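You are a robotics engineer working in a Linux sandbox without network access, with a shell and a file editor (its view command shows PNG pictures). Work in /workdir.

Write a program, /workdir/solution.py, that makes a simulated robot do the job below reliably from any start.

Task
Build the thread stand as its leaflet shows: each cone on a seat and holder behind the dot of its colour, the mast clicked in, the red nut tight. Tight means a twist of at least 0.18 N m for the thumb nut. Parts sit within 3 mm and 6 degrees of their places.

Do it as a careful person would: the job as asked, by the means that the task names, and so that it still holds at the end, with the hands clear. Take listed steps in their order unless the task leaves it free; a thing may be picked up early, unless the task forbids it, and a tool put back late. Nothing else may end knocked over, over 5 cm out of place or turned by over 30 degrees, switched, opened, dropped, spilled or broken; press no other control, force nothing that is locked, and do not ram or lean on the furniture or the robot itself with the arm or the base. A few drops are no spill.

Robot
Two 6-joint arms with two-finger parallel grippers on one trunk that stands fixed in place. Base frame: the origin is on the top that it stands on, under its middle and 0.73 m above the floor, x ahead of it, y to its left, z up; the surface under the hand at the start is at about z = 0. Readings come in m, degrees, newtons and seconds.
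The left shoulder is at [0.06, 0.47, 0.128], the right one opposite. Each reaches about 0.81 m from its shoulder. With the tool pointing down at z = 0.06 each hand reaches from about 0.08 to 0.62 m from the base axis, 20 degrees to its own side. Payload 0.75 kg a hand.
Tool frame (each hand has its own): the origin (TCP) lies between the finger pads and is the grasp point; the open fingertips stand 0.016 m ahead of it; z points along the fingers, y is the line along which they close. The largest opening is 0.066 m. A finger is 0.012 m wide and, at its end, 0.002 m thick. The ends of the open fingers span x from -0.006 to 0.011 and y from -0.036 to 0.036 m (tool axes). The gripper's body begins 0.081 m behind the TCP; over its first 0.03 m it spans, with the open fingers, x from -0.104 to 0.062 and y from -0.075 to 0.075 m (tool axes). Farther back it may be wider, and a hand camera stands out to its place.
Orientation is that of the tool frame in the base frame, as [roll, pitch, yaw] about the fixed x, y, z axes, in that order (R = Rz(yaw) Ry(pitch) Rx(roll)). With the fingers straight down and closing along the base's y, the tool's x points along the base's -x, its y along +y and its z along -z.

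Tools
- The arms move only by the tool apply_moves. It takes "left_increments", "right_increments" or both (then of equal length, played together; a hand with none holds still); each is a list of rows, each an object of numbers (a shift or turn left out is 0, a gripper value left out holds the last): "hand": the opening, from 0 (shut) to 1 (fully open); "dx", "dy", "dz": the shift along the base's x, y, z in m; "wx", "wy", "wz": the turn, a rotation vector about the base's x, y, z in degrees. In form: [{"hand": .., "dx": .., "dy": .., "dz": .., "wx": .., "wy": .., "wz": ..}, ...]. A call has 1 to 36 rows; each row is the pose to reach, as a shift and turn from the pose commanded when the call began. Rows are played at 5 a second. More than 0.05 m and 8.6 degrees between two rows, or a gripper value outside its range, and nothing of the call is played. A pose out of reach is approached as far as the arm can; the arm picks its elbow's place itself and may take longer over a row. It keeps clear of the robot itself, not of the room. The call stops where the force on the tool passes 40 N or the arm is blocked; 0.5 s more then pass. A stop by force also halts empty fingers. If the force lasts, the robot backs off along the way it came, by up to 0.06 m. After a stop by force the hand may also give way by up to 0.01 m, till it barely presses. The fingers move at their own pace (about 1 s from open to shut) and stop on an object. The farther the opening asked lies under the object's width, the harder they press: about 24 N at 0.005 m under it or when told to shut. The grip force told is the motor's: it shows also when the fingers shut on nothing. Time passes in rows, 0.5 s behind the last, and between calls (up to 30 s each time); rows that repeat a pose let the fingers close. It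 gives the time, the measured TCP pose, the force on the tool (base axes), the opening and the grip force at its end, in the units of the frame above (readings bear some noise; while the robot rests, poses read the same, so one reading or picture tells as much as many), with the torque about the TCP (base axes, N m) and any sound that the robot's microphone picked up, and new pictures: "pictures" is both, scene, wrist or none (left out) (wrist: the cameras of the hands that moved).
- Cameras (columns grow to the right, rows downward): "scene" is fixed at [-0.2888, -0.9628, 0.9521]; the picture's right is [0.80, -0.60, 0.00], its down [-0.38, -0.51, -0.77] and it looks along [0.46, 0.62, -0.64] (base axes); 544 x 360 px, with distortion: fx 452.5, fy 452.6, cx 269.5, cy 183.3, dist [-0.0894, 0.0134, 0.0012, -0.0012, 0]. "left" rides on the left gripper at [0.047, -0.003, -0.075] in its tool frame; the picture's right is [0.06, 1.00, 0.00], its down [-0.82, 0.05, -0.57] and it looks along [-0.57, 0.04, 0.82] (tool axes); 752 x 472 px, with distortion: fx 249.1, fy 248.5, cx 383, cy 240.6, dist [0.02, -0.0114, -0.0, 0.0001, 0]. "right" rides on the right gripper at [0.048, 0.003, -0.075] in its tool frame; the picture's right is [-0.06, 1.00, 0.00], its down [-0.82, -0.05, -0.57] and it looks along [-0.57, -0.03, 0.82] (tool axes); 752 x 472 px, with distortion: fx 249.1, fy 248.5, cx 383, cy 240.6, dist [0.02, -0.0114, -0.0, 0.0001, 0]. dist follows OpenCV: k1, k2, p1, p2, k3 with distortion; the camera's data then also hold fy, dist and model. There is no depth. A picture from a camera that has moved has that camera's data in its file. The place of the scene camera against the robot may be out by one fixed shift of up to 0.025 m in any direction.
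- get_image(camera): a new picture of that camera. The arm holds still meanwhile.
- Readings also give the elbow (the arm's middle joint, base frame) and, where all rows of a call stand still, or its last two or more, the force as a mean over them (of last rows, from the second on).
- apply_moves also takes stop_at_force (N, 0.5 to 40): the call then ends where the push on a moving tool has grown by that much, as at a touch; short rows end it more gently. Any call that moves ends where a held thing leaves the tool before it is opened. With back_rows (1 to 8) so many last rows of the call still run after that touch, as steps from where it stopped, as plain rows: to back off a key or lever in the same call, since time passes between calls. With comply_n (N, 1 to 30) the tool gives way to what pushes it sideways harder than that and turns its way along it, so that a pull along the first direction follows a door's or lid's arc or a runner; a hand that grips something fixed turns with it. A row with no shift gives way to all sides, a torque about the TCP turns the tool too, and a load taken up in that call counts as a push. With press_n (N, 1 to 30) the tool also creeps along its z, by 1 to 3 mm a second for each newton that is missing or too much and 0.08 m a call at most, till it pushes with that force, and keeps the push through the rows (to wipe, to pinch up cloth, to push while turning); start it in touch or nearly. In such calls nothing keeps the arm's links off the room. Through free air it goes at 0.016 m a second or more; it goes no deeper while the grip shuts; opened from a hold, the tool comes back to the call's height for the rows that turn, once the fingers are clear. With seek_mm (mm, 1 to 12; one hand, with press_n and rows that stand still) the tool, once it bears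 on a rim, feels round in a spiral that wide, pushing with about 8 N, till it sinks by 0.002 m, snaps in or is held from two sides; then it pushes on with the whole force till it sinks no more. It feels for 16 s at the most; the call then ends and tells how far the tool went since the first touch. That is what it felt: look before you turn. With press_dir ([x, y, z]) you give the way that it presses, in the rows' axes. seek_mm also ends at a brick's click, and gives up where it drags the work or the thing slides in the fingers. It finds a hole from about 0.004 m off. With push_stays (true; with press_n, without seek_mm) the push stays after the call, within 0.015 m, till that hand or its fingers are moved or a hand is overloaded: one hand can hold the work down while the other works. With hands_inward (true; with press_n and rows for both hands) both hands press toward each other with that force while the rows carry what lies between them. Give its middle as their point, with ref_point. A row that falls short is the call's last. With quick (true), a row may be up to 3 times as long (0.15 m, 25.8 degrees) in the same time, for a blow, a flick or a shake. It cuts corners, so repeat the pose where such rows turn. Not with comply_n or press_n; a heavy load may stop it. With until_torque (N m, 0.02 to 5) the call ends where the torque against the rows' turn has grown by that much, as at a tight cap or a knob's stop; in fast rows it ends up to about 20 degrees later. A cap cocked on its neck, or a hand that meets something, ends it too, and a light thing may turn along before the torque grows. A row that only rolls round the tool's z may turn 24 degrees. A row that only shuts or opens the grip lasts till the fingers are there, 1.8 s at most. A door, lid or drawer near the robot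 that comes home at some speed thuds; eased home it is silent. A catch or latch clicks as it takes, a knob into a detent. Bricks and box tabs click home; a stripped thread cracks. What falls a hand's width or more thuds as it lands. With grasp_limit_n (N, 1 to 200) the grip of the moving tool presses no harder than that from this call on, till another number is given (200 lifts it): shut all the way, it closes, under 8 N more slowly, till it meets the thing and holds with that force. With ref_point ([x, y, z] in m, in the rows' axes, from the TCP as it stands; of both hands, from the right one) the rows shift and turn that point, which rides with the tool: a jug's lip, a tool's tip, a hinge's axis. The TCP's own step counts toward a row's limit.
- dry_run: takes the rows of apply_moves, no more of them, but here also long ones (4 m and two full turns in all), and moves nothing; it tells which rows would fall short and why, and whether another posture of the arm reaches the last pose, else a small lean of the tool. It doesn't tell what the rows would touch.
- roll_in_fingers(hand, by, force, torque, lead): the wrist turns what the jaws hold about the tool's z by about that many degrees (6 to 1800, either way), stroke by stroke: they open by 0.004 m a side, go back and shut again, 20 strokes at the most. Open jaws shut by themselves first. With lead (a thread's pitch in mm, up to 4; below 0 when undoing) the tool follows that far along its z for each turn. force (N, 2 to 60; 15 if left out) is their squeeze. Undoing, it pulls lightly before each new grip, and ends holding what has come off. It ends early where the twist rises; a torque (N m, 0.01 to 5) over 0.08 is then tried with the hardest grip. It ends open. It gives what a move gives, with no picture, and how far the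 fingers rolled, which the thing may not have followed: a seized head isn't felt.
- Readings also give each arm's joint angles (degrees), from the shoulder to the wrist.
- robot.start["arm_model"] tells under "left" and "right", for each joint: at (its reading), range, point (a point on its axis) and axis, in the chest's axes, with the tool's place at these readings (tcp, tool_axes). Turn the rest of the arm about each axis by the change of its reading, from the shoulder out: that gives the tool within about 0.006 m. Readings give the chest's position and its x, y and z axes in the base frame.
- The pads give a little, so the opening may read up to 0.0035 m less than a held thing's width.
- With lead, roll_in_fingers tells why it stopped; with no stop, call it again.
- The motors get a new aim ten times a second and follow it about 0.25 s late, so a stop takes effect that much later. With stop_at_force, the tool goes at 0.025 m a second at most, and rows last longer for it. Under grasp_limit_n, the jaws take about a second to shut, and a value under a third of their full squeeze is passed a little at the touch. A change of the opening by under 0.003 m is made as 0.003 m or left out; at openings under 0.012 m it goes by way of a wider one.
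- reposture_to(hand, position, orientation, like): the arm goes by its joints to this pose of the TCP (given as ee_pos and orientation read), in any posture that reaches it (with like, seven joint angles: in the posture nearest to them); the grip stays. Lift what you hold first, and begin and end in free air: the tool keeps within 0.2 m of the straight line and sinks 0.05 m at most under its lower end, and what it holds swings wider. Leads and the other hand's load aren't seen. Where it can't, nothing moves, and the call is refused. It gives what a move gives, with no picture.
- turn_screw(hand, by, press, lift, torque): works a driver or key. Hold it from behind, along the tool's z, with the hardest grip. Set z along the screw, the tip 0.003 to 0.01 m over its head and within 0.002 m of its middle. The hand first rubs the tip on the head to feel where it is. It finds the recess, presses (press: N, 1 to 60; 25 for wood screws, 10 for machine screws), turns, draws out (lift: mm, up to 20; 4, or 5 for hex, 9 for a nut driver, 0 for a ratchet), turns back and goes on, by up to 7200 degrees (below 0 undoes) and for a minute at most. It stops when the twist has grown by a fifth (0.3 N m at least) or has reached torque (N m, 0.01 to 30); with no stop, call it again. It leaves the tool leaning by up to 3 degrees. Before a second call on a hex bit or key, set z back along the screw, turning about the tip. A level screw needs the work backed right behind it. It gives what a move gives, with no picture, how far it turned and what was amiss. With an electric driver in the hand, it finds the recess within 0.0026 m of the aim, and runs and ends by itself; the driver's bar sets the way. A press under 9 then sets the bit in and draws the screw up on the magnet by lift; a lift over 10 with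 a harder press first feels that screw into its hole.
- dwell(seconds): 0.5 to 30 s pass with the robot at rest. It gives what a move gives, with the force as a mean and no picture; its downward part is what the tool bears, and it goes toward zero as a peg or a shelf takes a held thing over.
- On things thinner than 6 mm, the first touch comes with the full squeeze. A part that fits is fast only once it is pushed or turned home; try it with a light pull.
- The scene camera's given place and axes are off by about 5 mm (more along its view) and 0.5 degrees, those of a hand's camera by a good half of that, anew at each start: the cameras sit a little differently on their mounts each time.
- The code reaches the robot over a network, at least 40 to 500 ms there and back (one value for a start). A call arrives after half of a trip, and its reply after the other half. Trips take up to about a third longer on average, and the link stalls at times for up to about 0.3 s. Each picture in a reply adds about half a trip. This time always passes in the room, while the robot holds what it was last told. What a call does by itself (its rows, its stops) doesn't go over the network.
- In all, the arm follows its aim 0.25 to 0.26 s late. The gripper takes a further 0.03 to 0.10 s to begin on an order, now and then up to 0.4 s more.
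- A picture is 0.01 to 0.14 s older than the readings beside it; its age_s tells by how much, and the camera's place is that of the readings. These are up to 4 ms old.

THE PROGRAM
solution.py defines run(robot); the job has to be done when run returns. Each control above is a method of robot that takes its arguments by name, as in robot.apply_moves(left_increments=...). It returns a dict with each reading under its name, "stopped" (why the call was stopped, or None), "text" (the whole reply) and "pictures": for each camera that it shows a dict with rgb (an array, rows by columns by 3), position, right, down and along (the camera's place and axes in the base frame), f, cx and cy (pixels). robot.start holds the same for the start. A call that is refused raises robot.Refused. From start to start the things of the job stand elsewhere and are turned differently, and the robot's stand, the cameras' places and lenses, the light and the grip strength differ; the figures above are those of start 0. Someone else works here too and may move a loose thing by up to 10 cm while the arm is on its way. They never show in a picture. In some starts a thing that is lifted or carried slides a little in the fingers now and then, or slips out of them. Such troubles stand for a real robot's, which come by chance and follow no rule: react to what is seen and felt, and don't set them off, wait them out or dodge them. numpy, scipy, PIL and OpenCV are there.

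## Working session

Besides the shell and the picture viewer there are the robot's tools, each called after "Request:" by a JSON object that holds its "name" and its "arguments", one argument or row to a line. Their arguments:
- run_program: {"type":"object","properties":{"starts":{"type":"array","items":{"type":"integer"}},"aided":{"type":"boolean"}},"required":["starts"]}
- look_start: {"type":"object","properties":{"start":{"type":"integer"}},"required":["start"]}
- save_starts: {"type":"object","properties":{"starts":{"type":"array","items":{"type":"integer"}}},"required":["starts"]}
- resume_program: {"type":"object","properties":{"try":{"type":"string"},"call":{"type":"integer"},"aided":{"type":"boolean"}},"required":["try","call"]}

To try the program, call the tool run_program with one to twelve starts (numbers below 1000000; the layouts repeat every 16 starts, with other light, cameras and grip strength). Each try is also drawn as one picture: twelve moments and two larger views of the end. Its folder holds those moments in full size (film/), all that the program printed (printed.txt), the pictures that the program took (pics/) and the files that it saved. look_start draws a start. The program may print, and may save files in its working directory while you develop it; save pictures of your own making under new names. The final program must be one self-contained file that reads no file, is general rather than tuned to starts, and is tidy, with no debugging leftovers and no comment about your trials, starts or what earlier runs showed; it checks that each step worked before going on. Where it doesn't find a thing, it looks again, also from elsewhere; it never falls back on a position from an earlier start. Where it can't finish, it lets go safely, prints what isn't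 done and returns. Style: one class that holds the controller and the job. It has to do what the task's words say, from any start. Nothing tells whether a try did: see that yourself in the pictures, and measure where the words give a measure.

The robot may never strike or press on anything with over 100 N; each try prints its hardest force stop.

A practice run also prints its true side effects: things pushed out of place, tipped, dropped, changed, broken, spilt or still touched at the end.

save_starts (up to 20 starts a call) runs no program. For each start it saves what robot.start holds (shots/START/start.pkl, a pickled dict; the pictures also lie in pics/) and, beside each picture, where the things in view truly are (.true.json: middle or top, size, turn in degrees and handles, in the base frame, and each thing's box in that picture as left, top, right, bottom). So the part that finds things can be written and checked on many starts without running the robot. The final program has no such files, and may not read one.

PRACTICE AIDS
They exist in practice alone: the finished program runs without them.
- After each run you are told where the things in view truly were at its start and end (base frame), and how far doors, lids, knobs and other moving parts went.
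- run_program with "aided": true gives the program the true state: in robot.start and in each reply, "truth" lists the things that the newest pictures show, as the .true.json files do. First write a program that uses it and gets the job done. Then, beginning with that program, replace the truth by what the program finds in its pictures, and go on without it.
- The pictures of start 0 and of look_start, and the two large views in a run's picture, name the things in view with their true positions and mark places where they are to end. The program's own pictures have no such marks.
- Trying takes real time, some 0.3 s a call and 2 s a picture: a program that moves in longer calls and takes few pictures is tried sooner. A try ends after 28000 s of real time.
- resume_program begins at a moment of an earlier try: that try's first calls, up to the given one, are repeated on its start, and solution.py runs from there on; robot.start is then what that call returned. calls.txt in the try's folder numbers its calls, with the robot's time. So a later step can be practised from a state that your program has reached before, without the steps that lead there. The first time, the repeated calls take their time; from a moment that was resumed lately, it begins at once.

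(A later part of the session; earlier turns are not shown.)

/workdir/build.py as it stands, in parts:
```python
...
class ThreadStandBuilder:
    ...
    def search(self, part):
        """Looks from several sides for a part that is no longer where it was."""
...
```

Request:
{"name": "run_program", "arguments": {
  "starts": [336,337,338,339,340,341,342,343]
}}

```text
start 336: the program ran to its end; ended at 853 s after 406 calls; force stops 0; side effects: none; picture: runs/061_start336/film.png
truly, at the start (base frame, m): cone seat middle [0.259, 0.037, 0.006], turned -109.0 degrees; cone holder middle [0.243, 0.148, 0.021], turned -91.0 degrees; overlock thread cone middle [0.319, -0.448, 0.054], turned -89.0 degrees; cone seat middle [0.32, 0.205, 0.006], turned -65.0 degrees; cone holder middle [0.091, 0.028, 0.021], turned -121.0 degrees; overlock thread cone middle [0.445, -0.495, 0.054], turned 131.0 degrees; cone seat middle [0.321, 0.12, 0.006], turned -88.0 degrees; cone holder middle [0.234, -0.128, 0.021], turned -77.0 degrees; overlock thread cone middle [0.298, -0.365, 0.054], turned -76.0 degrees; cone seat middle [0.451, 0.229, 0.006], turned -130.0 degrees; cone holder middle [0.166, -0.04, 0.021], turned -100.0 degrees; overlock thread cone middle [0.414, -0.408, 0.054], turned -101.0 degrees; thread guide bar middle [0.428, -0.148, 0.006], turned 84.0 degrees; brass collar middle [0.151, -0.152, 0.005], turned 99.0 degrees; square mast middle [0.113, -0.301, 0.111], turned -122.0 degrees; thumb nut middle [0.255, -0.219, 0.008], turned -46.0 degrees
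truly, at the end (base frame, m): cone seat middle [0.36, -0.264, 0.018], turned -127.0 degrees; cone holder middle [0.36, 0.004, 0.044], turned -82.0 degrees; overlock thread cone middle [0.36, 0.004, 0.077], turned -58.0 degrees; cone seat middle [0.36, -0.078, 0.018], turned -31.0 degrees; overlock thread cone middle [0.361, -0.078, 0.077], turned -156.0 degrees; cone seat middle [0.36, -0.182, 0.018], turned -118.0 degrees; cone holder middle [0.36, -0.264, 0.044], turned -92.0 degrees; overlock thread cone middle [0.361, -0.181, 0.077], turned -61.0 degrees; cone seat middle [0.361, 0.004, 0.018], turned -144.0 degrees; cone holder middle [0.36, -0.182, 0.044], turned -114.0 degrees; overlock thread cone middle [0.359, -0.263, 0.077], turned -70.0 degrees; thread guide bar middle [0.36, -0.13, 0.183], turned -90.0 degrees; brass collar middle [0.36, -0.13, 0.194], turned 115.0 degrees; square mast middle [0.36, -0.13, 0.113], turned -90.0 degrees; thumb nut middle [0.36, -0.13, 0.207], turned -82.0 degrees; press ram middle [0.355, 0.399, 0.054], turned -90.0 degrees
The thread stand is built.

start 337: the program ran to its end; ended at 882 s after 451 calls; force stops 0; side effects: none; picture: runs/061_start337/film.png
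truly, at the start (base frame, m): cone seat middle [0.295, 0.189, 0.006], turned -89.0 degrees; cone holder middle [0.144, 0.136, 0.021], turned -91.0 degrees; overlock thread cone middle [0.27, -0.42, 0.054], turned -107.0 degrees; cone seat middle [0.346, 0.277, 0.006], turned -93.0 degrees; cone holder middle [0.145, 0.071, 0.021], turned -91.0 degrees; overlock thread cone middle [0.399, -0.398, 0.054], turned -89.0 degrees; cone seat middle [0.426, 0.155, 0.006], turned -90.0 degrees; cone holder middle [0.254, 0.064, 0.021], turned -87.0 degrees; overlock thread cone middle [0.262, -0.284, 0.054], turned -76.0 degrees; cone seat middle [0.563, 0.199, 0.006], turned -127.0 degrees; cone holder middle [0.226, -0.052, 0.021], turned -102.0 degrees; overlock thread cone middle [0.344, -0.311, 0.054], turned -100.0 degrees; thread guide bar middle [0.322, -0.06, 0.006], turned -90.0 degrees; brass collar middle [0.116, -0.019, 0.005], turned -26.0 degrees; square mast middle [0.135, -0.192, 0.111], turned -109.0 degrees; thumb nut middle [0.258, -0.208, 0.008], turned -50.0 degrees
truly, at the end (base frame, m): cone seat middle [0.41, -0.132, 0.018], turned -124.0 degrees; cone holder middle [0.41, 0.054, 0.044], turned -60.0 degrees; overlock thread cone middle [0.411, 0.053, 0.077], turned -77.0 degrees; cone seat middle [0.41, 0.053, 0.018], turned -79.0 degrees; overlock thread cone middle [0.41, -0.027, 0.077], turned -59.0 degrees; cone seat middle [0.41, -0.214, 0.018], turned 165.0 degrees; overlock thread cone middle [0.41, -0.131, 0.077], turned -76.0 degrees; cone seat middle [0.411, -0.028, 0.018], turned -172.0 degrees; cone holder middle [0.41, -0.214, 0.044], turned -132.0 degrees; overlock thread cone middle [0.411, -0.214, 0.077], turned -85.0 degrees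; thread guide bar middle [0.41, -0.08, 0.183], turned -90.0 degrees; brass collar middle [0.41, -0.079, 0.194], turned -41.0 degrees; square mast middle [0.41, -0.08, 0.113], turned -90.0 degrees; thumb nut middle [0.41, -0.08, 0.207], turned -124.0 degrees; press ram middle [0.405, 0.449, 0.054], turned -90.0 degrees; palm knob middle [0.26, 0.505, 0.013], turned -90.0 degrees
The thread stand is built.

start 338: the program ran to its end; ended at 882 s after 443 calls; force stops 0; side effects: none; picture: runs/061_start338/film.png
truly, at the start (base frame, m): cone seat middle [0.337, 0.098, 0.006], turned -85.0 degrees; cone holder middle [0.289, 0.21, 0.021], turned 75.0 degrees; overlock thread cone middle [0.316, -0.489, 0.054], turned -67.0 degrees; cone seat middle [0.361, 0.208, 0.006], turned -108.0 degrees; cone holder middle [0.14, 0.007, 0.021], turned -59.0 degrees; overlock thread cone middle [0.402, -0.483, 0.054], turned -88.0 degrees; cone seat middle [0.425, 0.092, 0.006], turned -95.0 degrees; cone holder middle [0.201, 0.024, 0.021], turned -94.0 degrees; overlock thread cone middle [0.306, -0.371, 0.054], turned -112.0 degrees; cone seat middle [0.578, 0.19, 0.006], turned -110.0 degrees; cone holder middle [0.217, -0.065, 0.021], turned -121.0 degrees; overlock thread cone middle [0.438, -0.394, 0.054], turned -100.0 degrees; thread guide bar middle [0.306, -0.103, 0.006], turned -90.0 degrees; brass collar middle [0.481, -0.069, 0.005], turned -151.0 degrees; square mast middle [0.149, -0.215, 0.111], turned -101.0 degrees; thumb nut middle [0.252, -0.149, 0.008], turned -84.0 degrees
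truly, at the end (base frame, m): cone seat middle [0.41, -0.182, 0.018], turned -99.0 degrees; cone holder middle [0.41, 0.005, 0.044], turned 76.0 degrees; overlock thread cone middle [0.409, 0.004, 0.077], turned -7.0 degrees; cone seat middle [0.409, 0.004, 0.018], turned -136.0 degrees; overlock thread cone middle [0.409, -0.077, 0.077], turned -28.0 degrees; cone seat middle [0.41, -0.264, 0.018], turned -140.0 degrees; overlock thread cone middle [0.411, -0.182, 0.077], turned -97.0 degrees; cone seat middle [0.41, -0.078, 0.018], turned -126.0 degrees; overlock thread cone middle [0.409, -0.264, 0.077], turned -70.0 degrees; thread guide bar middle [0.41, -0.13, 0.183], turned -90.0 degrees; brass collar middle [0.41, -0.13, 0.194], turned 132.0 degrees; square mast middle [0.41, -0.13, 0.113], turned 180.0 degrees; thumb nut middle [0.41, -0.13, 0.207], turned -107.0 degrees; press ram middle [0.405, 0.399, 0.054], turned -90.0 degrees; palm knob middle [0.26, 0.455, 0.013], turned -90.0 degrees; pivot pin middle [0.405, 0.349, 0.03], turned -90.0 degrees
The thread stand is built.

start 339: the program ran to its end; ended at 835 s after 369 calls; force stops 0; side effects: none; picture: runs/061_start339/film.png
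truly, at the start (base frame, m): cone seat middle [0.329, -0.142, 0.006], turned -97.0 degrees; cone holder middle [0.265, -0.068, 0.021], turned -107.0 degrees; overlock thread cone middle [0.276, -0.716, 0.054], turned -92.0 degrees; cone seat middle [0.345, -0.026, 0.006], turned -80.0 degrees; cone holder middle [0.202, -0.179, 0.021], turned -84.0 degrees; overlock thread cone middle [0.546, -0.609, 0.054], turned -123.0 degrees; cone seat middle [0.425, -0.146, 0.006], turned -117.0 degrees; cone holder middle [0.292, -0.359, 0.021], turned -92.0 degrees; overlock thread cone middle [0.282, -0.576, 0.054], turned -88.0 degrees; cone seat middle [0.442, -0.058, 0.006], turned -92.0 degrees; cone holder middle [0.232, -0.25, 0.021], turned -179.0 degrees; overlock thread cone middle [0.416, -0.666, 0.054], turned -119.0 degrees; thread guide bar middle [0.104, -0.218, 0.006], turned -72.0 degrees; brass collar middle [0.286, -0.46, 0.005], turned -136.0 degrees; square mast middle [0.188, -0.591, 0.111], turned -69.0 degrees; thumb nut middle [0.237, -0.409, 0.008], turned -87.0 degrees
truly, at the end (base frame, m): cone seat middle [0.41, -0.432, 0.018], turned 128.0 degrees; overlock thread cone middle [0.41, -0.246, 0.077], turned -2.0 degrees; cone seat middle [0.411, -0.246, 0.018], turned -66.0 degrees; overlock thread cone middle [0.41, -0.329, 0.077], turned -79.0 degrees; cone seat middle [0.41, -0.514, 0.018], turned 137.0 degrees; overlock thread cone middle [0.411, -0.432, 0.077], turned -59.0 degrees; cone seat middle [0.41, -0.328, 0.018], turned -48.0 degrees; overlock thread cone middle [0.41, -0.513, 0.077], turned -75.0 degrees; thread guide bar middle [0.41, -0.38, 0.183], turned -90.0 degrees; brass collar middle [0.41, -0.38, 0.194], turned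 -77.0 degrees; square mast middle [0.41, -0.38, 0.113], turned 0.0 degrees; thumb nut middle [0.41, -0.38, 0.207], turned -141.0 degrees; return spring middle [0.26, 0.275, 0.013], turned -90.0 degrees; palm knob middle [0.26, 0.205, 0.013], turned -90.0 degrees; mast block middle [0.187, -0.59, 0.02], turned -68.0 degrees; press lever middle [0.325, 0.16, 0.015], turned -90.0 degrees
The thread stand is built.

start 340: the program ran to its end; ended at 848 s after 428 calls; force stops 0; side effects: none; picture: runs/061_start340/film.png
truly, at the start (base frame, m): cone seat middle [0.322, 0.152, 0.006], turned -74.0 degrees; cone holder middle [0.105, 0.052, 0.021], turned -62.0 degrees; overlock thread cone middle [0.353, -0.45, 0.054], turned -61.0 degrees; cone seat middle [0.33, 0.25, 0.006], turned -71.0 degrees; cone holder middle [0.165, 0.107, 0.021], turned -101.0 degrees; overlock thread cone middle [0.466, -0.463, 0.054], turned -66.0 degrees; cone seat middle [0.412, 0.155, 0.006], turned -89.0 degrees; cone holder middle [0.189, 0.048, 0.021], turned -99.0 degrees; overlock thread cone middle [0.25, -0.338, 0.054], turned -56.0 degrees; cone seat middle [0.58, 0.214, 0.006], turned -116.0 degrees; cone holder middle [0.287, -0.039, 0.021], turned -121.0 degrees; overlock thread cone middle [0.42, -0.351, 0.054], turned -109.0 degrees; thread guide bar middle [0.164, -0.103, 0.006], turned -3.0 degrees; square mast middle [0.16, -0.218, 0.111], turned -96.0 degrees; thumb nut middle [0.296, -0.22, 0.008], turned -96.0 degrees; pivot pin middle [0.405, 0.399, 0.03], turned -90.0 degrees
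truly, at the end (base frame, m): cone seat middle [0.41, -0.214, 0.018], turned -60.0 degrees; overlock thread cone middle [0.409, 0.053, 0.077], turned -32.0 degrees; cone seat middle [0.41, 0.054, 0.018], turned -87.0 degrees; cone holder middle [0.409, 0.054, 0.044], turned -71.0 degrees; overlock thread cone middle [0.409, -0.029, 0.077], turned -24.0 degrees; cone seat middle [0.411, -0.132, 0.018], turned -134.0 degrees; overlock thread cone middle [0.409, -0.132, 0.077], turned -56.0 degrees; cone seat middle [0.41, -0.028, 0.018], turned -161.0 degrees; cone holder middle [0.41, -0.214, 0.044], turned -152.0 degrees; overlock thread cone middle [0.41, -0.214, 0.077], turned -80.0 degrees; thread guide bar middle [0.41, -0.08, 0.183], turned 90.0 degrees; square mast middle [0.41, -0.08, 0.113], turned -90.0 degrees; thumb nut middle [0.41, -0.08, 0.207], turned -120.0 degrees; palm knob middle [0.26, 0.505, 0.013], turned -90.0 degrees; press lever middle [0.325, 0.46, 0.015], turned -90.0 degrees; tool stand middle [0.405, 0.425, 0.023], turned -90.0 degrees
The thread stand is built.

start 341: the program ran to its end; ended at 854 s after 435 calls; force stops 0; side effects: none; picture: runs/061_start341/film.png
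truly, at the start (base frame, m): cone seat middle [0.306, 0.05, 0.006], turned -105.0 degrees; cone holder middle [0.116, 0.01, 0.021], turned -76.0 degrees; overlock thread cone middle [0.292, -0.531, 0.054], turned -95.0 degrees; cone seat middle [0.386, 0.162, 0.006], turned -109.0 degrees; cone holder middle [0.219, 0.037, 0.021], turned -120.0 degrees; overlock thread cone middle [0.524, -0.508, 0.054], turned 167.0 degrees; cone seat middle [0.387, 0.063, 0.006], turned -97.0 degrees; cone holder middle [0.192, -0.055, 0.021], turned -116.0 degrees; overlock thread cone middle [0.294, -0.383, 0.054], turned -113.0 degrees; cone seat middle [0.49, 0.121, 0.006], turned -116.0 degrees; cone holder middle [0.23, -0.126, 0.021], turned -75.0 degrees; overlock thread cone middle [0.38, -0.457, 0.054], turned -88.0 degrees; thread guide bar middle [0.306, -0.149, 0.006], turned -92.0 degrees; brass collar middle [0.068, -0.109, 0.005], turned -135.0 degrees; thumb nut middle [0.193, -0.254, 0.008], turned -77.0 degrees; pivot pin middle [0.405, 0.299, 0.03], turned -90.0 degrees
truly, at the end (base frame, m): cone seat middle [0.411, -0.314, 0.018], turned -105.0 degrees; cone holder middle [0.41, -0.127, 0.044], turned -46.0 degrees; overlock thread cone middle [0.409, -0.045, 0.077], turned -35.0 degrees; cone seat middle [0.411, -0.046, 0.018], turned -127.0 degrees; cone holder middle [0.41, -0.046, 0.044], turned -136.0 degrees; overlock thread cone middle [0.411, -0.127, 0.077], turned -133.0 degrees; cone seat middle [0.41, -0.232, 0.018], turned -173.0 degrees; cone holder middle [0.41, -0.232, 0.044], turned -132.0 degrees; overlock thread cone middle [0.411, -0.231, 0.077], turned -98.0 degrees; cone seat middle [0.409, -0.128, 0.018], turned -132.0 degrees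; cone holder middle [0.41, -0.314, 0.044], turned -105.0 degrees; overlock thread cone middle [0.41, -0.313, 0.077], turned -58.0 degrees; thread guide bar middle [0.41, -0.18, 0.183], turned -90.0 degrees; square mast middle [0.41, -0.18, 0.113], turned -180.0 degrees; thumb nut middle [0.41, -0.18, 0.207], turned -99.0 degrees; palm knob middle [0.26, 0.405, 0.013], turned -90.0 degrees
The thread stand is built.

start 342: the program ran to its end; ended at 940 s after 416 calls; force stops 0; side effects: none; picture: runs/061_start342/film.png
truly, at the start (base frame, m): cone seat middle [0.31, 0.196, 0.006], turned -86.0 degrees; cone holder middle [0.183, 0.211, 0.021], turned -57.0 degrees; overlock thread cone middle [0.354, -0.448, 0.054], turned -112.0 degrees; cone seat middle [0.365, 0.281, 0.006], turned -107.0 degrees; cone holder middle [0.155, 0.085, 0.021], turned -64.0 degrees; overlock thread cone middle [0.493, -0.458, 0.054], turned -59.0 degrees; cone seat middle [0.387, 0.152, 0.006], turned -84.0 degrees; cone holder middle [0.238, 0.062, 0.021], turned -96.0 degrees; overlock thread cone middle [0.299, -0.355, 0.054], turned -104.0 degrees; cone seat middle [0.584, 0.235, 0.006], turned -103.0 degrees; cone holder middle [0.185, -0.036, 0.021], turned -101.0 degrees; overlock thread cone middle [0.422, -0.336, 0.054], turned -123.0 degrees; thread guide bar middle [0.298, -0.041, 0.006], turned -87.0 degrees; brass collar middle [0.109, -0.069, 0.005], turned -43.0 degrees; square mast middle [0.158, -0.256, 0.111], turned -72.0 degrees; thumb nut middle [0.264, -0.265, 0.008], turned -92.0 degrees
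truly, at the end (base frame, m): cone seat middle [0.41, -0.131, 0.018], turned -103.0 degrees; cone holder middle [0.41, 0.054, 0.044], turned -26.0 degrees; overlock thread cone middle [0.409, 0.054, 0.077], turned -81.0 degrees; cone seat middle [0.41, 0.054, 0.018], turned -124.0 degrees; overlock thread cone middle [0.411, -0.028, 0.077], turned 1.0 degrees; cone seat middle [0.41, -0.214, 0.018], turned -144.0 degrees; overlock thread cone middle [0.41, -0.131, 0.077], turned -88.0 degrees; cone seat middle [0.41, -0.028, 0.018], turned -132.0 degrees; overlock thread cone middle [0.41, -0.215, 0.077], turned -104.0 degrees; thread guide bar middle [0.41, -0.08, 0.183], turned -90.0 degrees; brass collar middle [0.41, -0.08, 0.194], turned -88.0 degrees; square mast middle [0.41, -0.08, 0.113], turned -90.0 degrees; thumb nut middle [0.41, -0.08, 0.207], turned -121.0 degrees; press ram middle [0.405, 0.449, 0.054], turned -90.0 degrees; pivot pin middle [0.405, 0.399, 0.03], turned -90.0 degrees; palm knob middle [0.26, 0.505, 0.013], turned -90.0 degrees
The thread stand is built.

start 343: the program ran to its end; ended at 932 s after 389 calls; force stops 0; side effects: none; picture: runs/061_start343/film.png
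truly, at the start (base frame, m): cone seat middle [0.315, 0.05, 0.006], turned -89.0 degrees; cone holder middle [0.138, -0.018, 0.021], turned -89.0 degrees; overlock thread cone middle [0.396, -0.537, 0.054], turned -80.0 degrees; cone seat middle [0.37, 0.159, 0.006], turned -53.0 degrees; cone holder middle [0.202, 0.04, 0.021], turned -89.0 degrees; overlock thread cone middle [0.541, -0.533, 0.054], turned -116.0 degrees; cone seat middle [0.466, 0.035, 0.006], turned -102.0 degrees; cone holder middle [0.226, -0.017, 0.021], turned -124.0 degrees; overlock thread cone middle [0.34, -0.393, 0.054], turned -102.0 degrees; cone seat middle [0.56, 0.123, 0.006], turned -80.0 degrees; cone holder middle [0.182, -0.128, 0.021], turned -111.0 degrees; overlock thread cone middle [0.445, -0.42, 0.054], turned -74.0 degrees; thread guide bar middle [0.303, -0.144, 0.006], turned -92.0 degrees; brass collar middle [0.482, -0.356, 0.005], turned -71.0 degrees; square mast middle [0.257, -0.408, 0.111], turned -76.0 degrees; thumb nut middle [0.225, -0.185, 0.008], turned -13.0 degrees
truly, at the end (base frame, m): cone seat middle [0.409, -0.232, 0.018], turned -89.0 degrees; cone holder middle [0.41, -0.232, 0.044], turned -105.0 degrees; overlock thread cone middle [0.41, -0.045, 0.077], turned -5.0 degrees; cone seat middle [0.41, -0.046, 0.018], turned -85.0 degrees; cone holder middle [0.41, -0.046, 0.044], turned -105.0 degrees; overlock thread cone middle [0.41, -0.127, 0.077], turned -71.0 degrees; cone seat middle [0.41, -0.314, 0.018], turned -177.0 degrees; cone holder middle [0.41, -0.128, 0.044], turned -123.0 degrees; overlock thread cone middle [0.411, -0.232, 0.077], turned -72.0 degrees; cone seat middle [0.41, -0.128, 0.018], turned -65.0 degrees;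 cone holder middle [0.41, -0.314, 0.044], turned -156.0 degrees; overlock thread cone middle [0.409, -0.316, 0.077], turned -59.0 degrees; thread guide bar middle [0.41, -0.18, 0.183], turned -90.0 degrees; brass collar middle [0.41, -0.181, 0.194], turned -72.0 degrees; square mast middle [0.41, -0.18, 0.113], turned -90.0 degrees; thumb nut middle [0.41, -0.18, 0.207], turned -52.0 degrees
Starting the step anew: the seat is not where it was.
The thread stand is built.
```

```bash
cd /workdir && ls runs/061_start336 runs/061_start336/film; ls runs/061_start336/pics | tail -6; grep -il 'thud' runs/06[01]*/calls.txt; head -c 600 runs/060_start331/calls.txt; grep -n 'slip\|left the\|leaves' runs/06[01]*/calls.txt | cut -c1-260 | head
```

```text
runs/061_start336:
calls.txt
film
film.png
pics
printed.txt
solution.py

runs/061_start336/film:
00_0s.png
01_38s.png
02_71s.png
03_106s.png
04_141s.png
05_201s.png
06_252s.png
07_352s.png
08_452s.png
09_621s.png
10_737s.png
11_853s.png
394_right.json
394_right.png
396_right.json
396_right.png
456_right.json
456_right.png
1 2.0 s apply_moves
2 5.1 s apply_moves
3 5.9 s apply_moves
4 8.7 s apply_moves
5 9.5 s apply_moves
6 12.2 s apply_moves
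7 13.1 s apply_moves
8 15.8 s apply_moves
9 16.7 s apply_moves
10 21.5 s apply_moves
11 22.4 s apply_moves
12 25.4 s apply_moves
13 26.2 s apply_moves
14 30.1 s apply_moves
15 31.0 s apply_moves
16 34.2 s apply_moves
17 35.1 s apply_moves
18 39.6 s apply_moves
19 42.5 s apply_moves
20 43.4 s apply_moves
21 46.6 s apply_moves
22 47.5 s apply_moves
23 50.2 s apply_moves
24 51.1 s apply_moves
25 54.6 s apply_moves
26 55.5 s apply_moves
27 61.0 s apply_moves
28 61.9 s apply_move
```

```bash
cd /workdir && python3 - <<'E'
import glob,cv2,numpy as np,re
dirs=sorted(glob.glob('runs/06[01]_start*'))
tiles=[]
for d in dirs:
    f=sorted(glob.glob(d+'/pics/*_right.png'),key=lambda p:int(re.search(r'(\d+)_right',p).group(1)))
    im=cv2.imread(f[-1]); im=cv2.resize(im,(470,295),interpolation=cv2.INTER_AREA)
    cv2.putText(im,d[-3:],(5,22),0,0.8,(255,255,255),2); tiles.append(im)
cv2.imwrite('/tmp/last.png',np.vstack([np.hstack(tiles[i:i+4]) for i in range(0,16,4)]))
E
```

```text
(no output)
```

View /tmp/last.png

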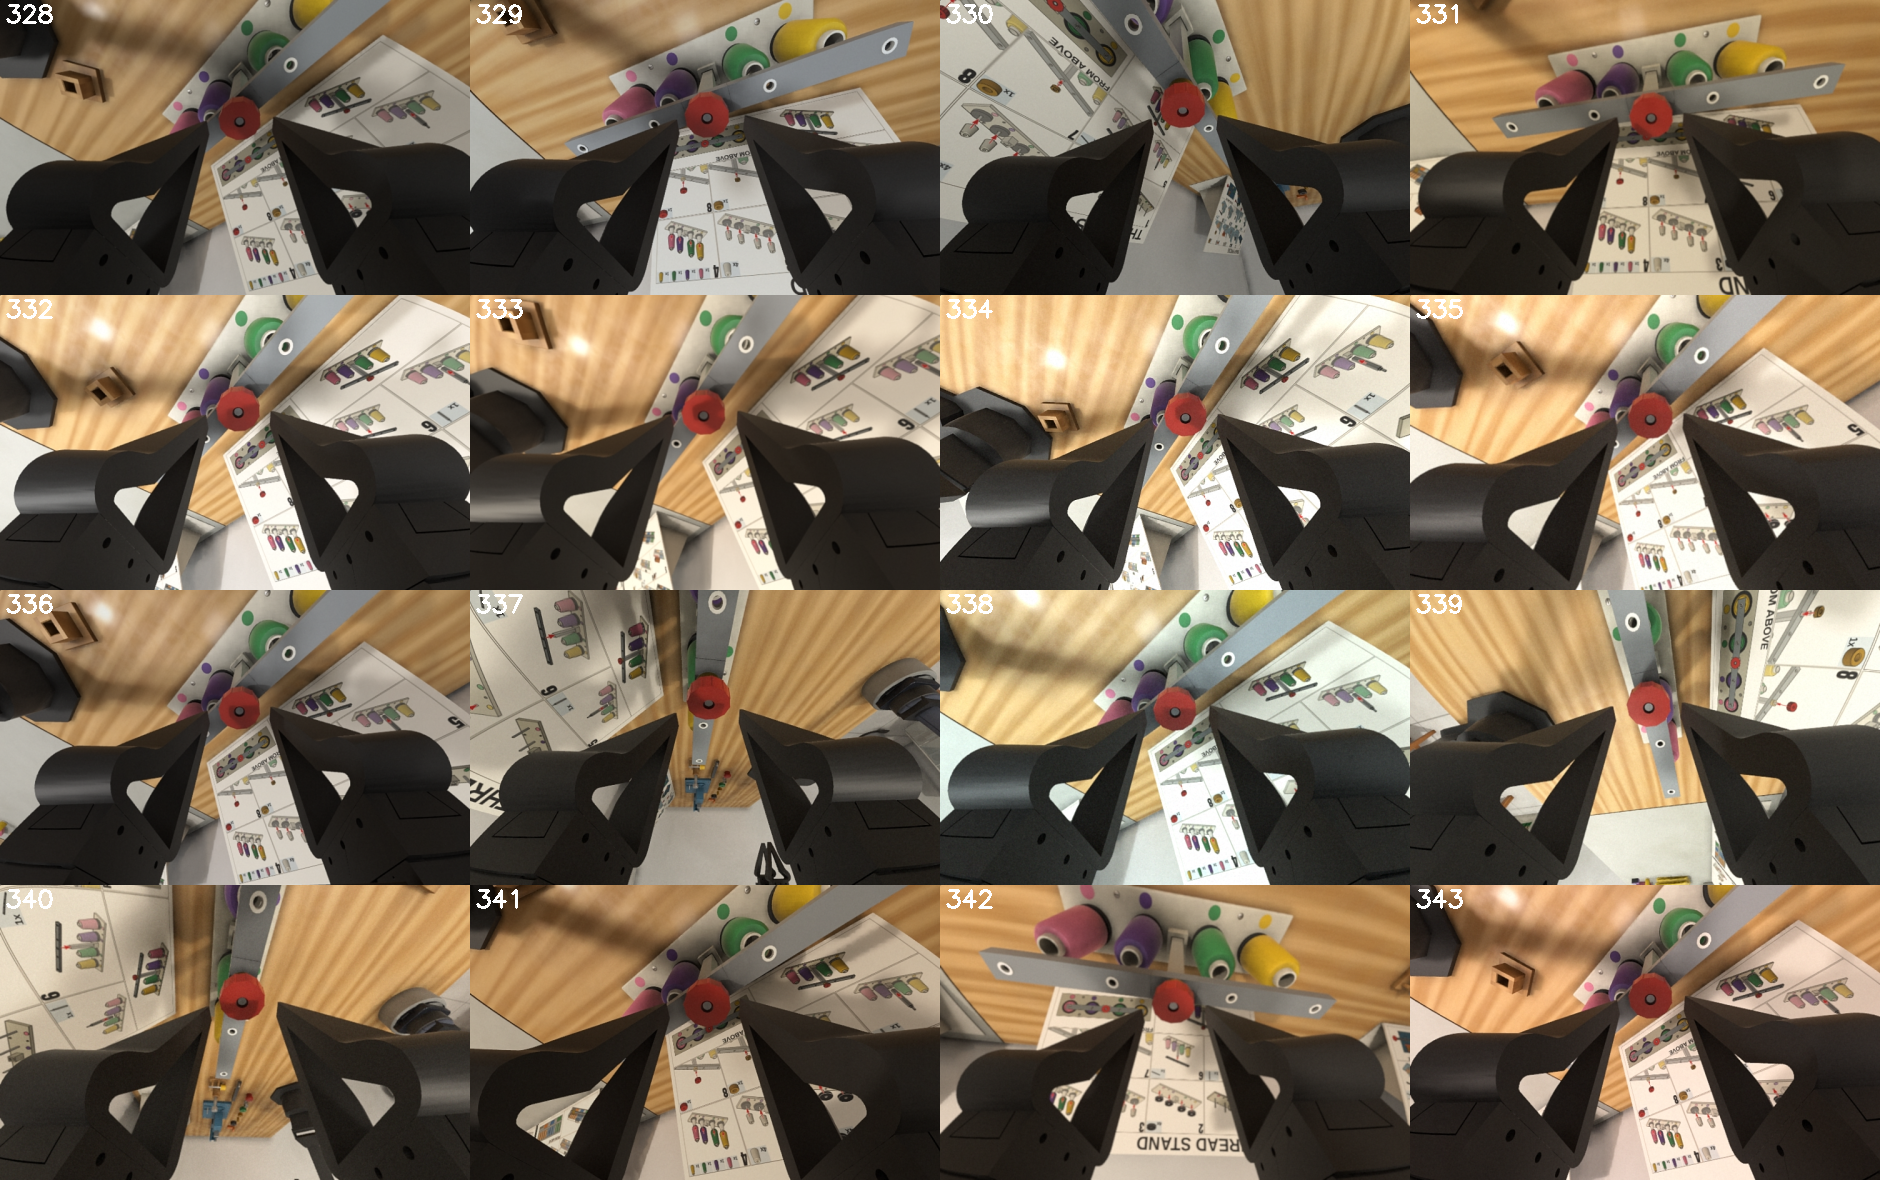

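```bash
cd /workdir && python3 - <<'E'
import glob,cv2,numpy as np,re
dirs=sorted(glob.glob('runs/06[01]_start*'))
tiles=[]
for d in dirs:
    im=cv2.imread(sorted(glob.glob(d+'/film/*.png'))[-1]); h,w=im.shape[:2]
    im=cv2.resize(im[int(.1*h):,int(.12*w):int(.95*w)],(470,335),interpolation=cv2.INTER_AREA)
    cv2.putText(im,d[-3:],(5,22),0,0.8,(255,255,255),2); tiles.append(im)
cv2.imwrite('/tmp/ends.png',np.vstack([np.hstack(tiles[i:i+4]) for i in range(0,16,4)]))
tiles=[]
for s in (337,339,340):
    f=sorted(glob.glob(f'runs/061_start{s}/pics/*_right.png'),key=lambda p:int(re.search(r'(\d+)_right',p).group(1)))
    for k in (-30,-26,-22,-18):
        im=cv2.resize(cv2.imread(f[k]),(470,295),interpolation=cv2.INTER_AREA); cv2.putText(im,f'{s} {f[k].split("/")[-1][:3]}',(5,22),0,0.8,(255,255,255),2); tiles.append(im)
cv2.imwrite('/tmp/three.png',np.vstack([np.hstack(tiles[i:i+4]) for i in range(0,12,4)]))
E
```

```text
(no output)
```

View /tmp/ends.png

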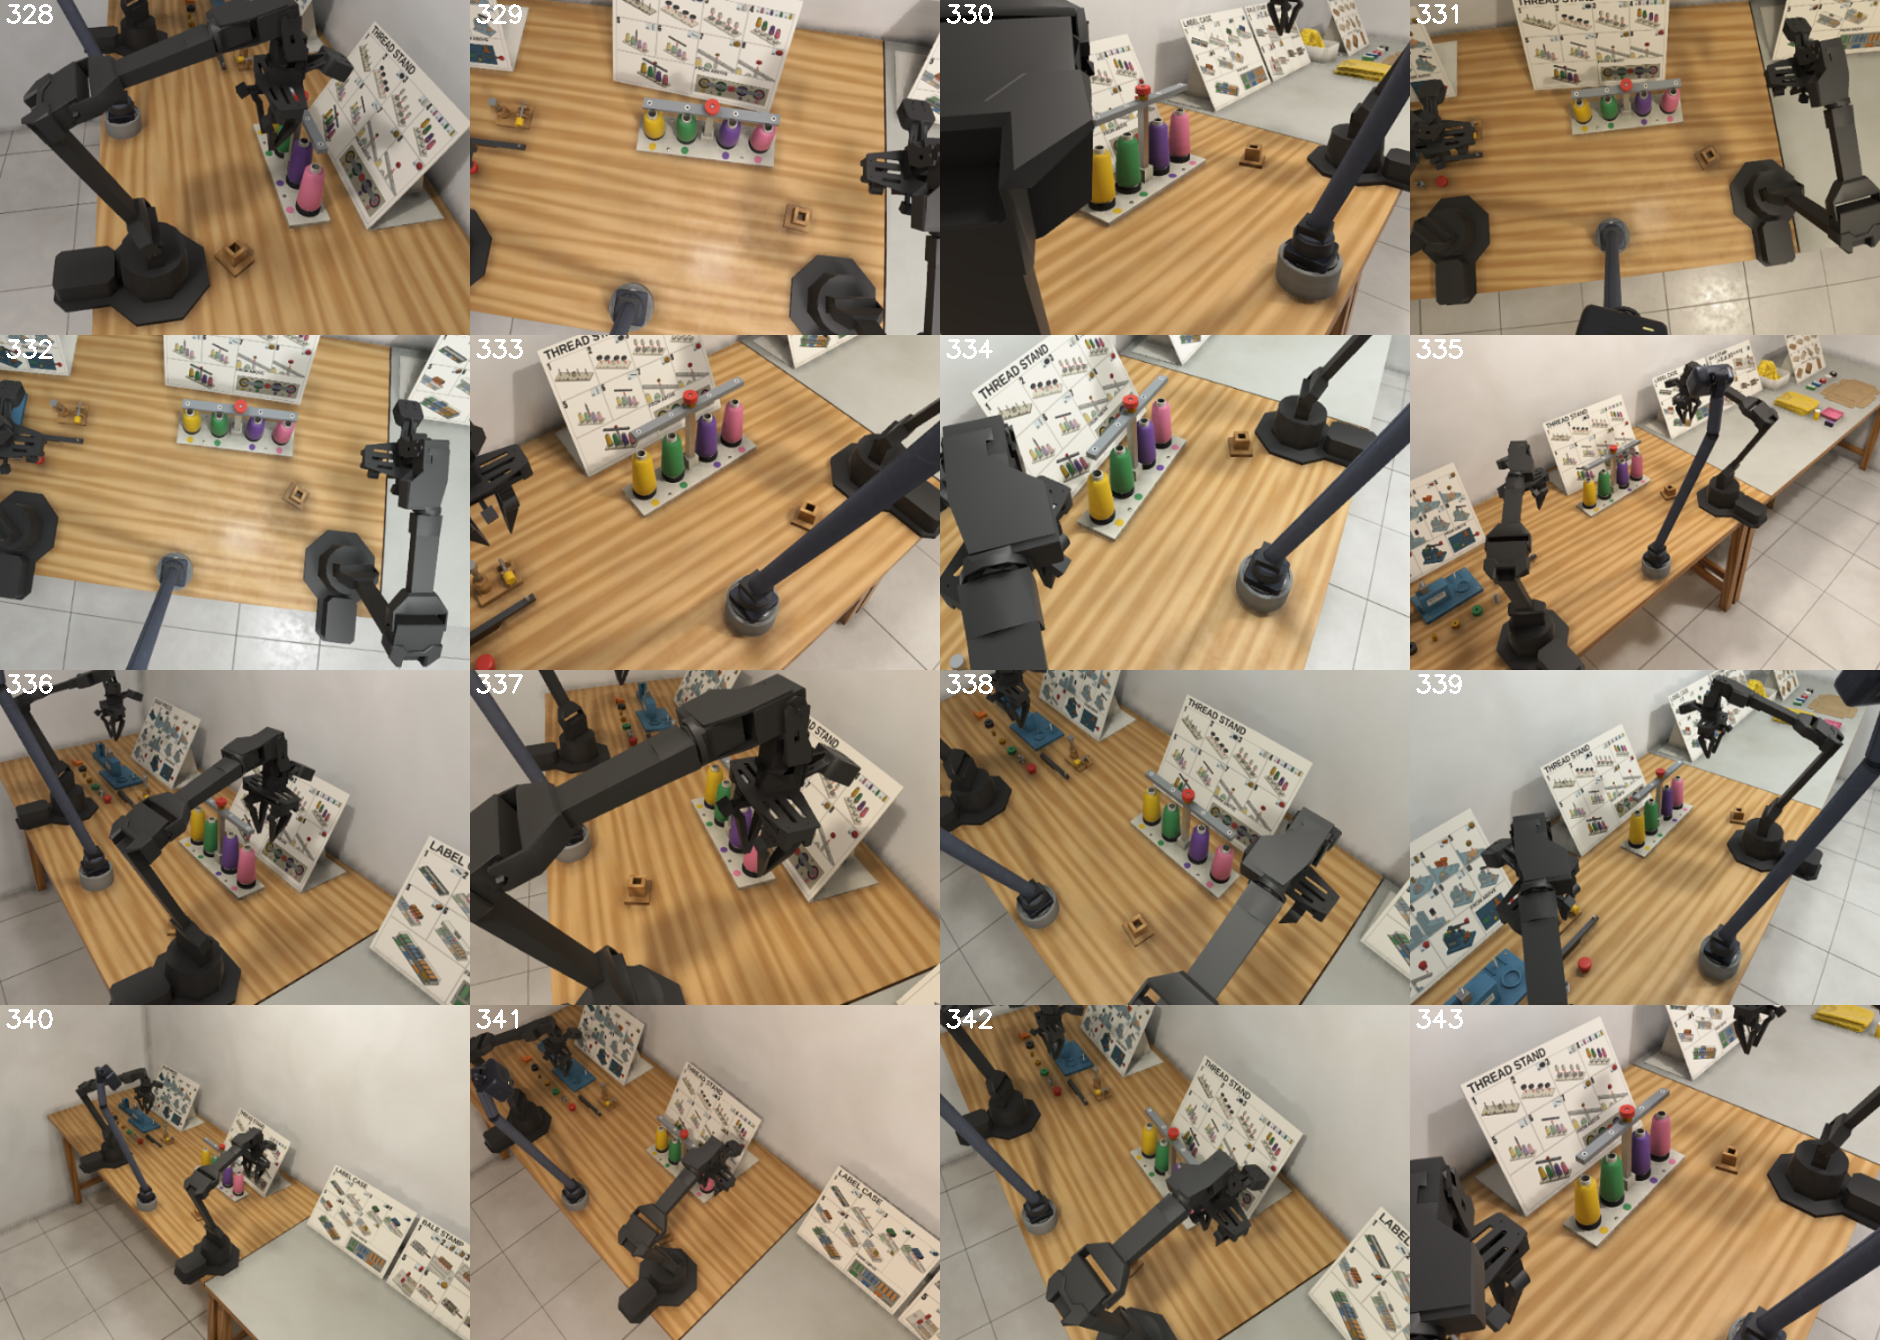

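View /tmp/three.png

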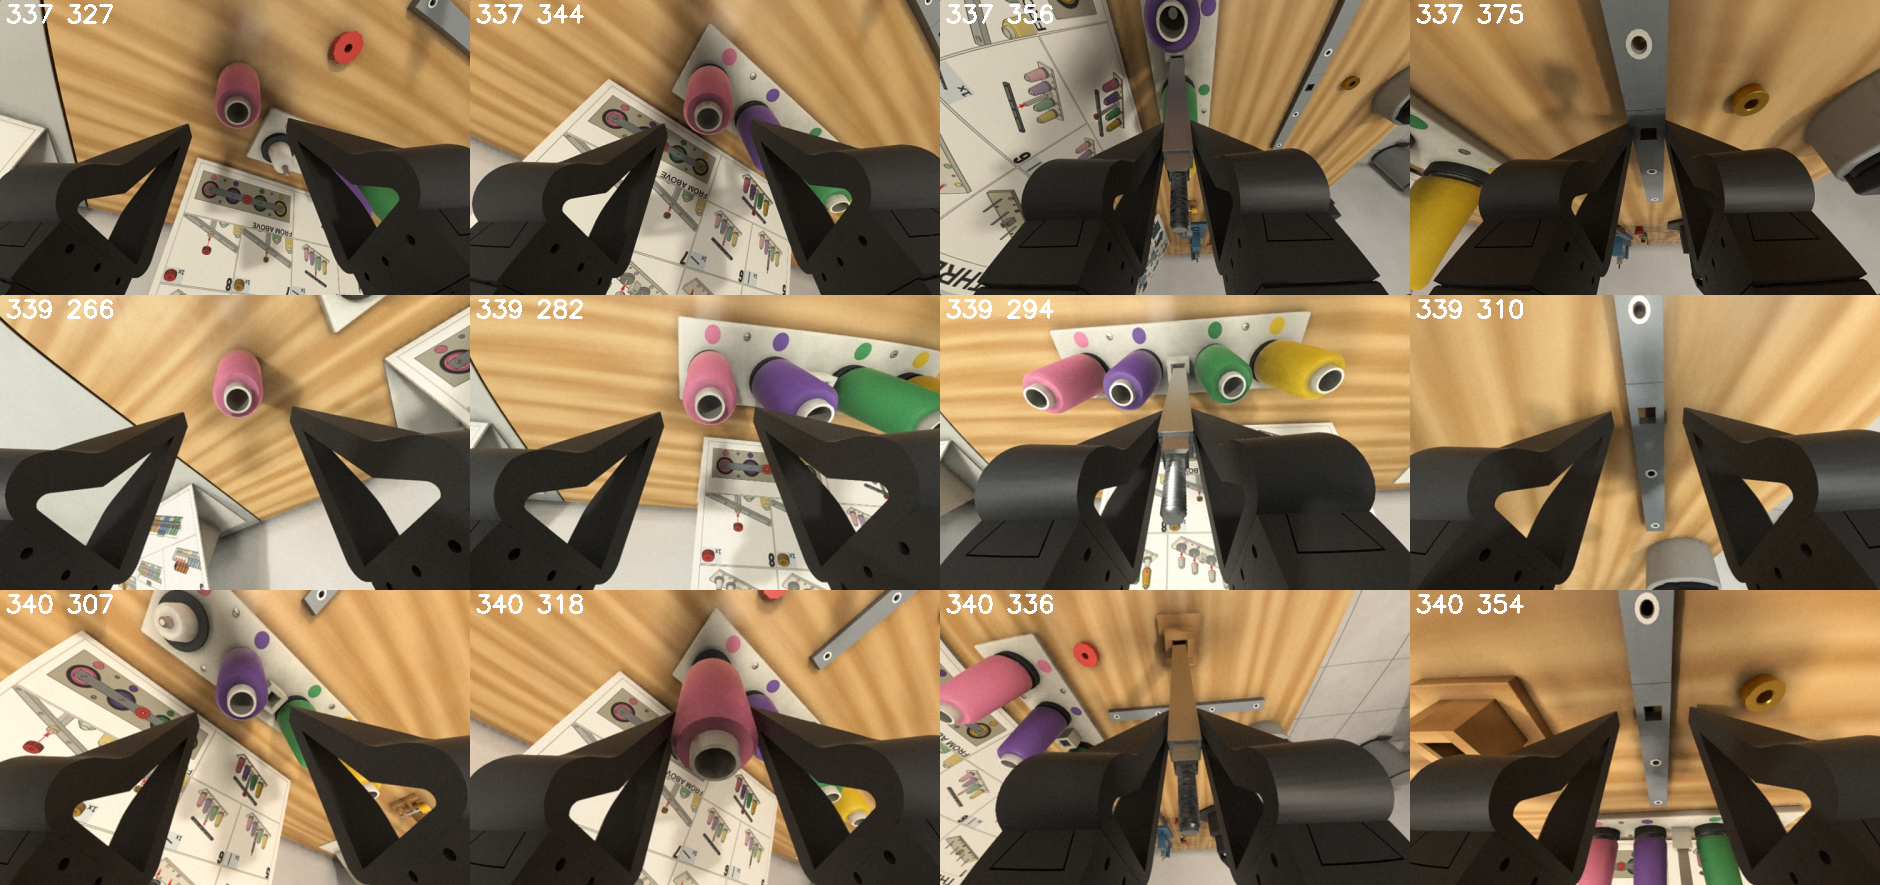

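```bash
cd /workdir && python3 - <<'E'
import glob,cv2,numpy as np,re
rows=[]
for s in (331,334):
    f=sorted(glob.glob(f'runs/060_start{s}/pics/*_right.png'),key=lambda p:int(re.search(r'(\d+)_right',p).group(1)))
    sel=f[-62:-26]; tiles=[]
    for p in sel:
        im=cv2.resize(cv2.imread(p),(208,131),interpolation=cv2.INTER_AREA); cv2.putText(im,f'{s} {p.split("/")[-1][:3]}',(3,14),0,0.45,(255,255,255),1); tiles.append(im)
    rows+=[np.hstack(tiles[i:i+9]) for i in range(0,36,9)]
cv2.imwrite('/tmp/slips.png',np.vstack(rows))
E
cmp solution.py runs/061_start343/solution.py && cmp solution.py runs/060_start328/solution.py && echo same; grep -n -i 'start [0-9]\|trial\|run [0-9]\|earlier run\|TODO\|debug' solution.py; grep -n 'print(' solution.py; grep -n '^class\|^def run' solution.py
```

```text
same
1679:                print(f"Starting the step anew: {setback}.")
1706:                print(f"While clearing the {arm.side} hand: {trouble}.")
1721:            print("The thread stand is built.")
1724:            print(f"Not finished: {trouble}. Not in place: {', '.join(left) or 'all parts'}.")
608:class Unfinished(Exception):
612:class Setback(Exception):
616:class ThreadStandBuilder:
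1728:def run(robot):
```

View /tmp/slips.png

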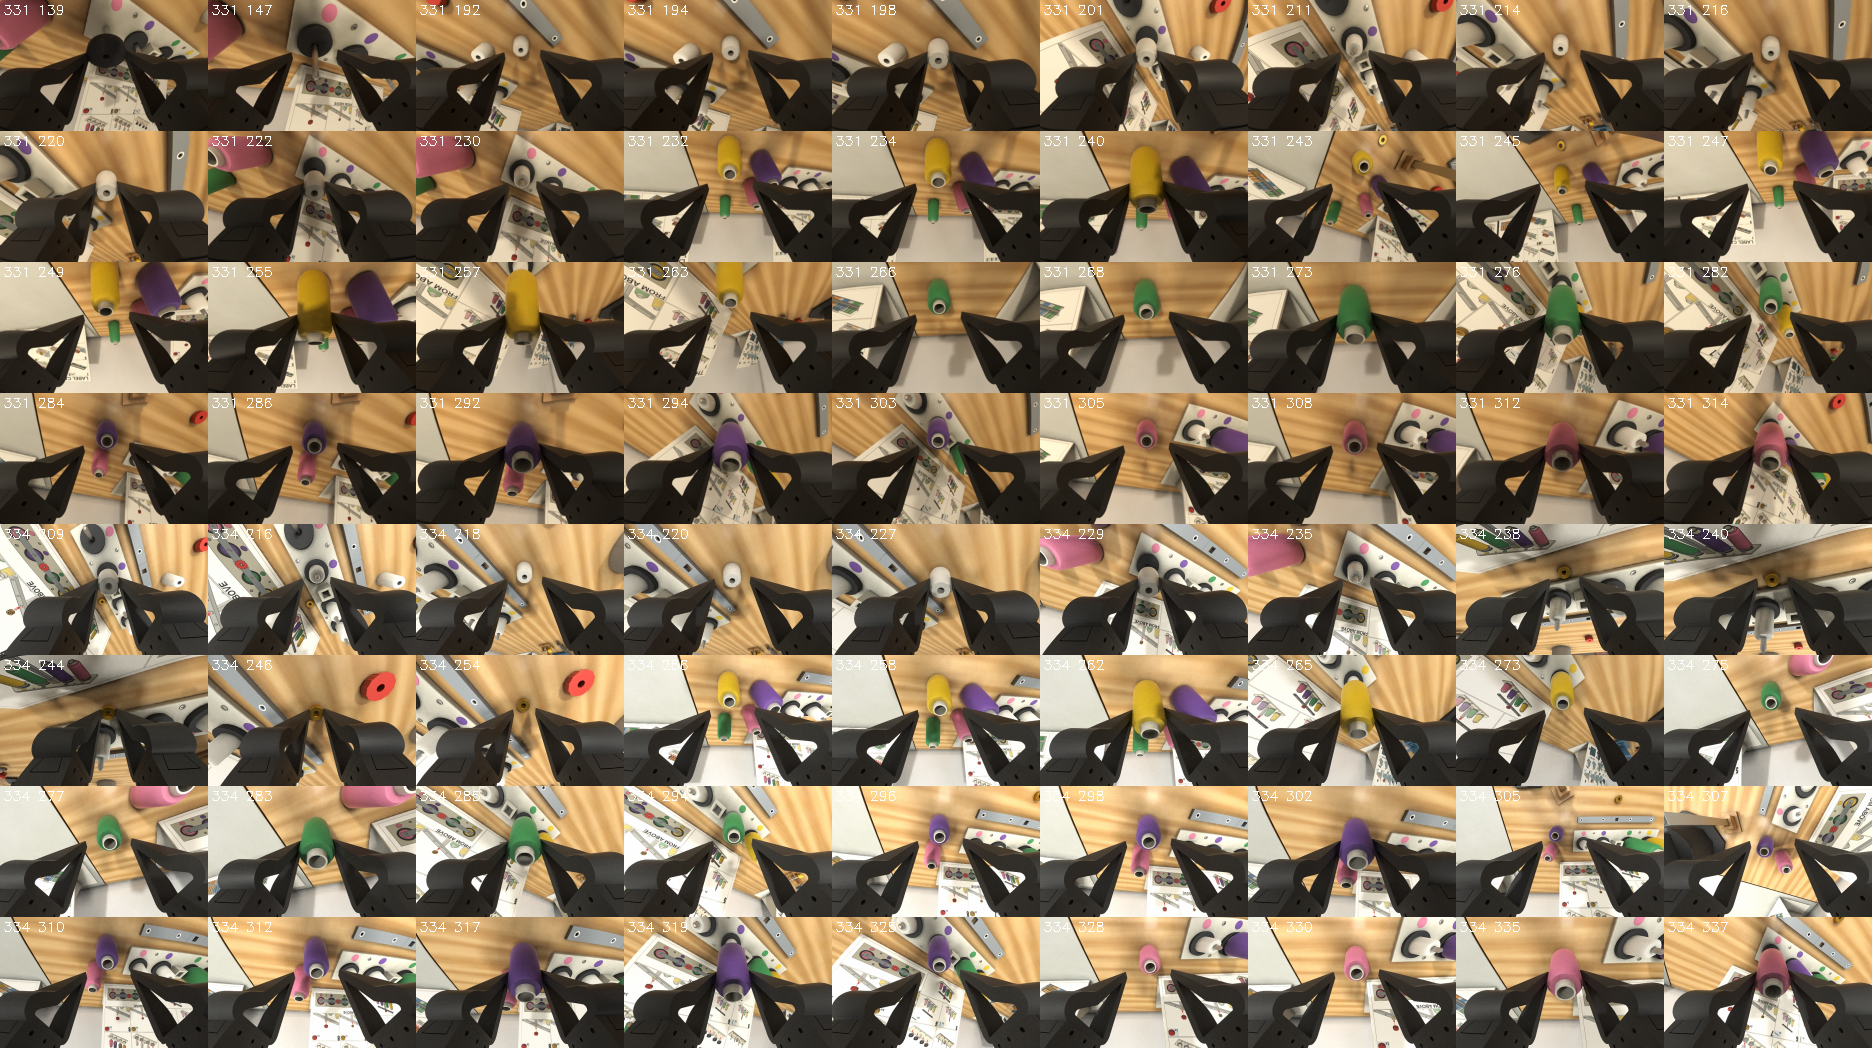

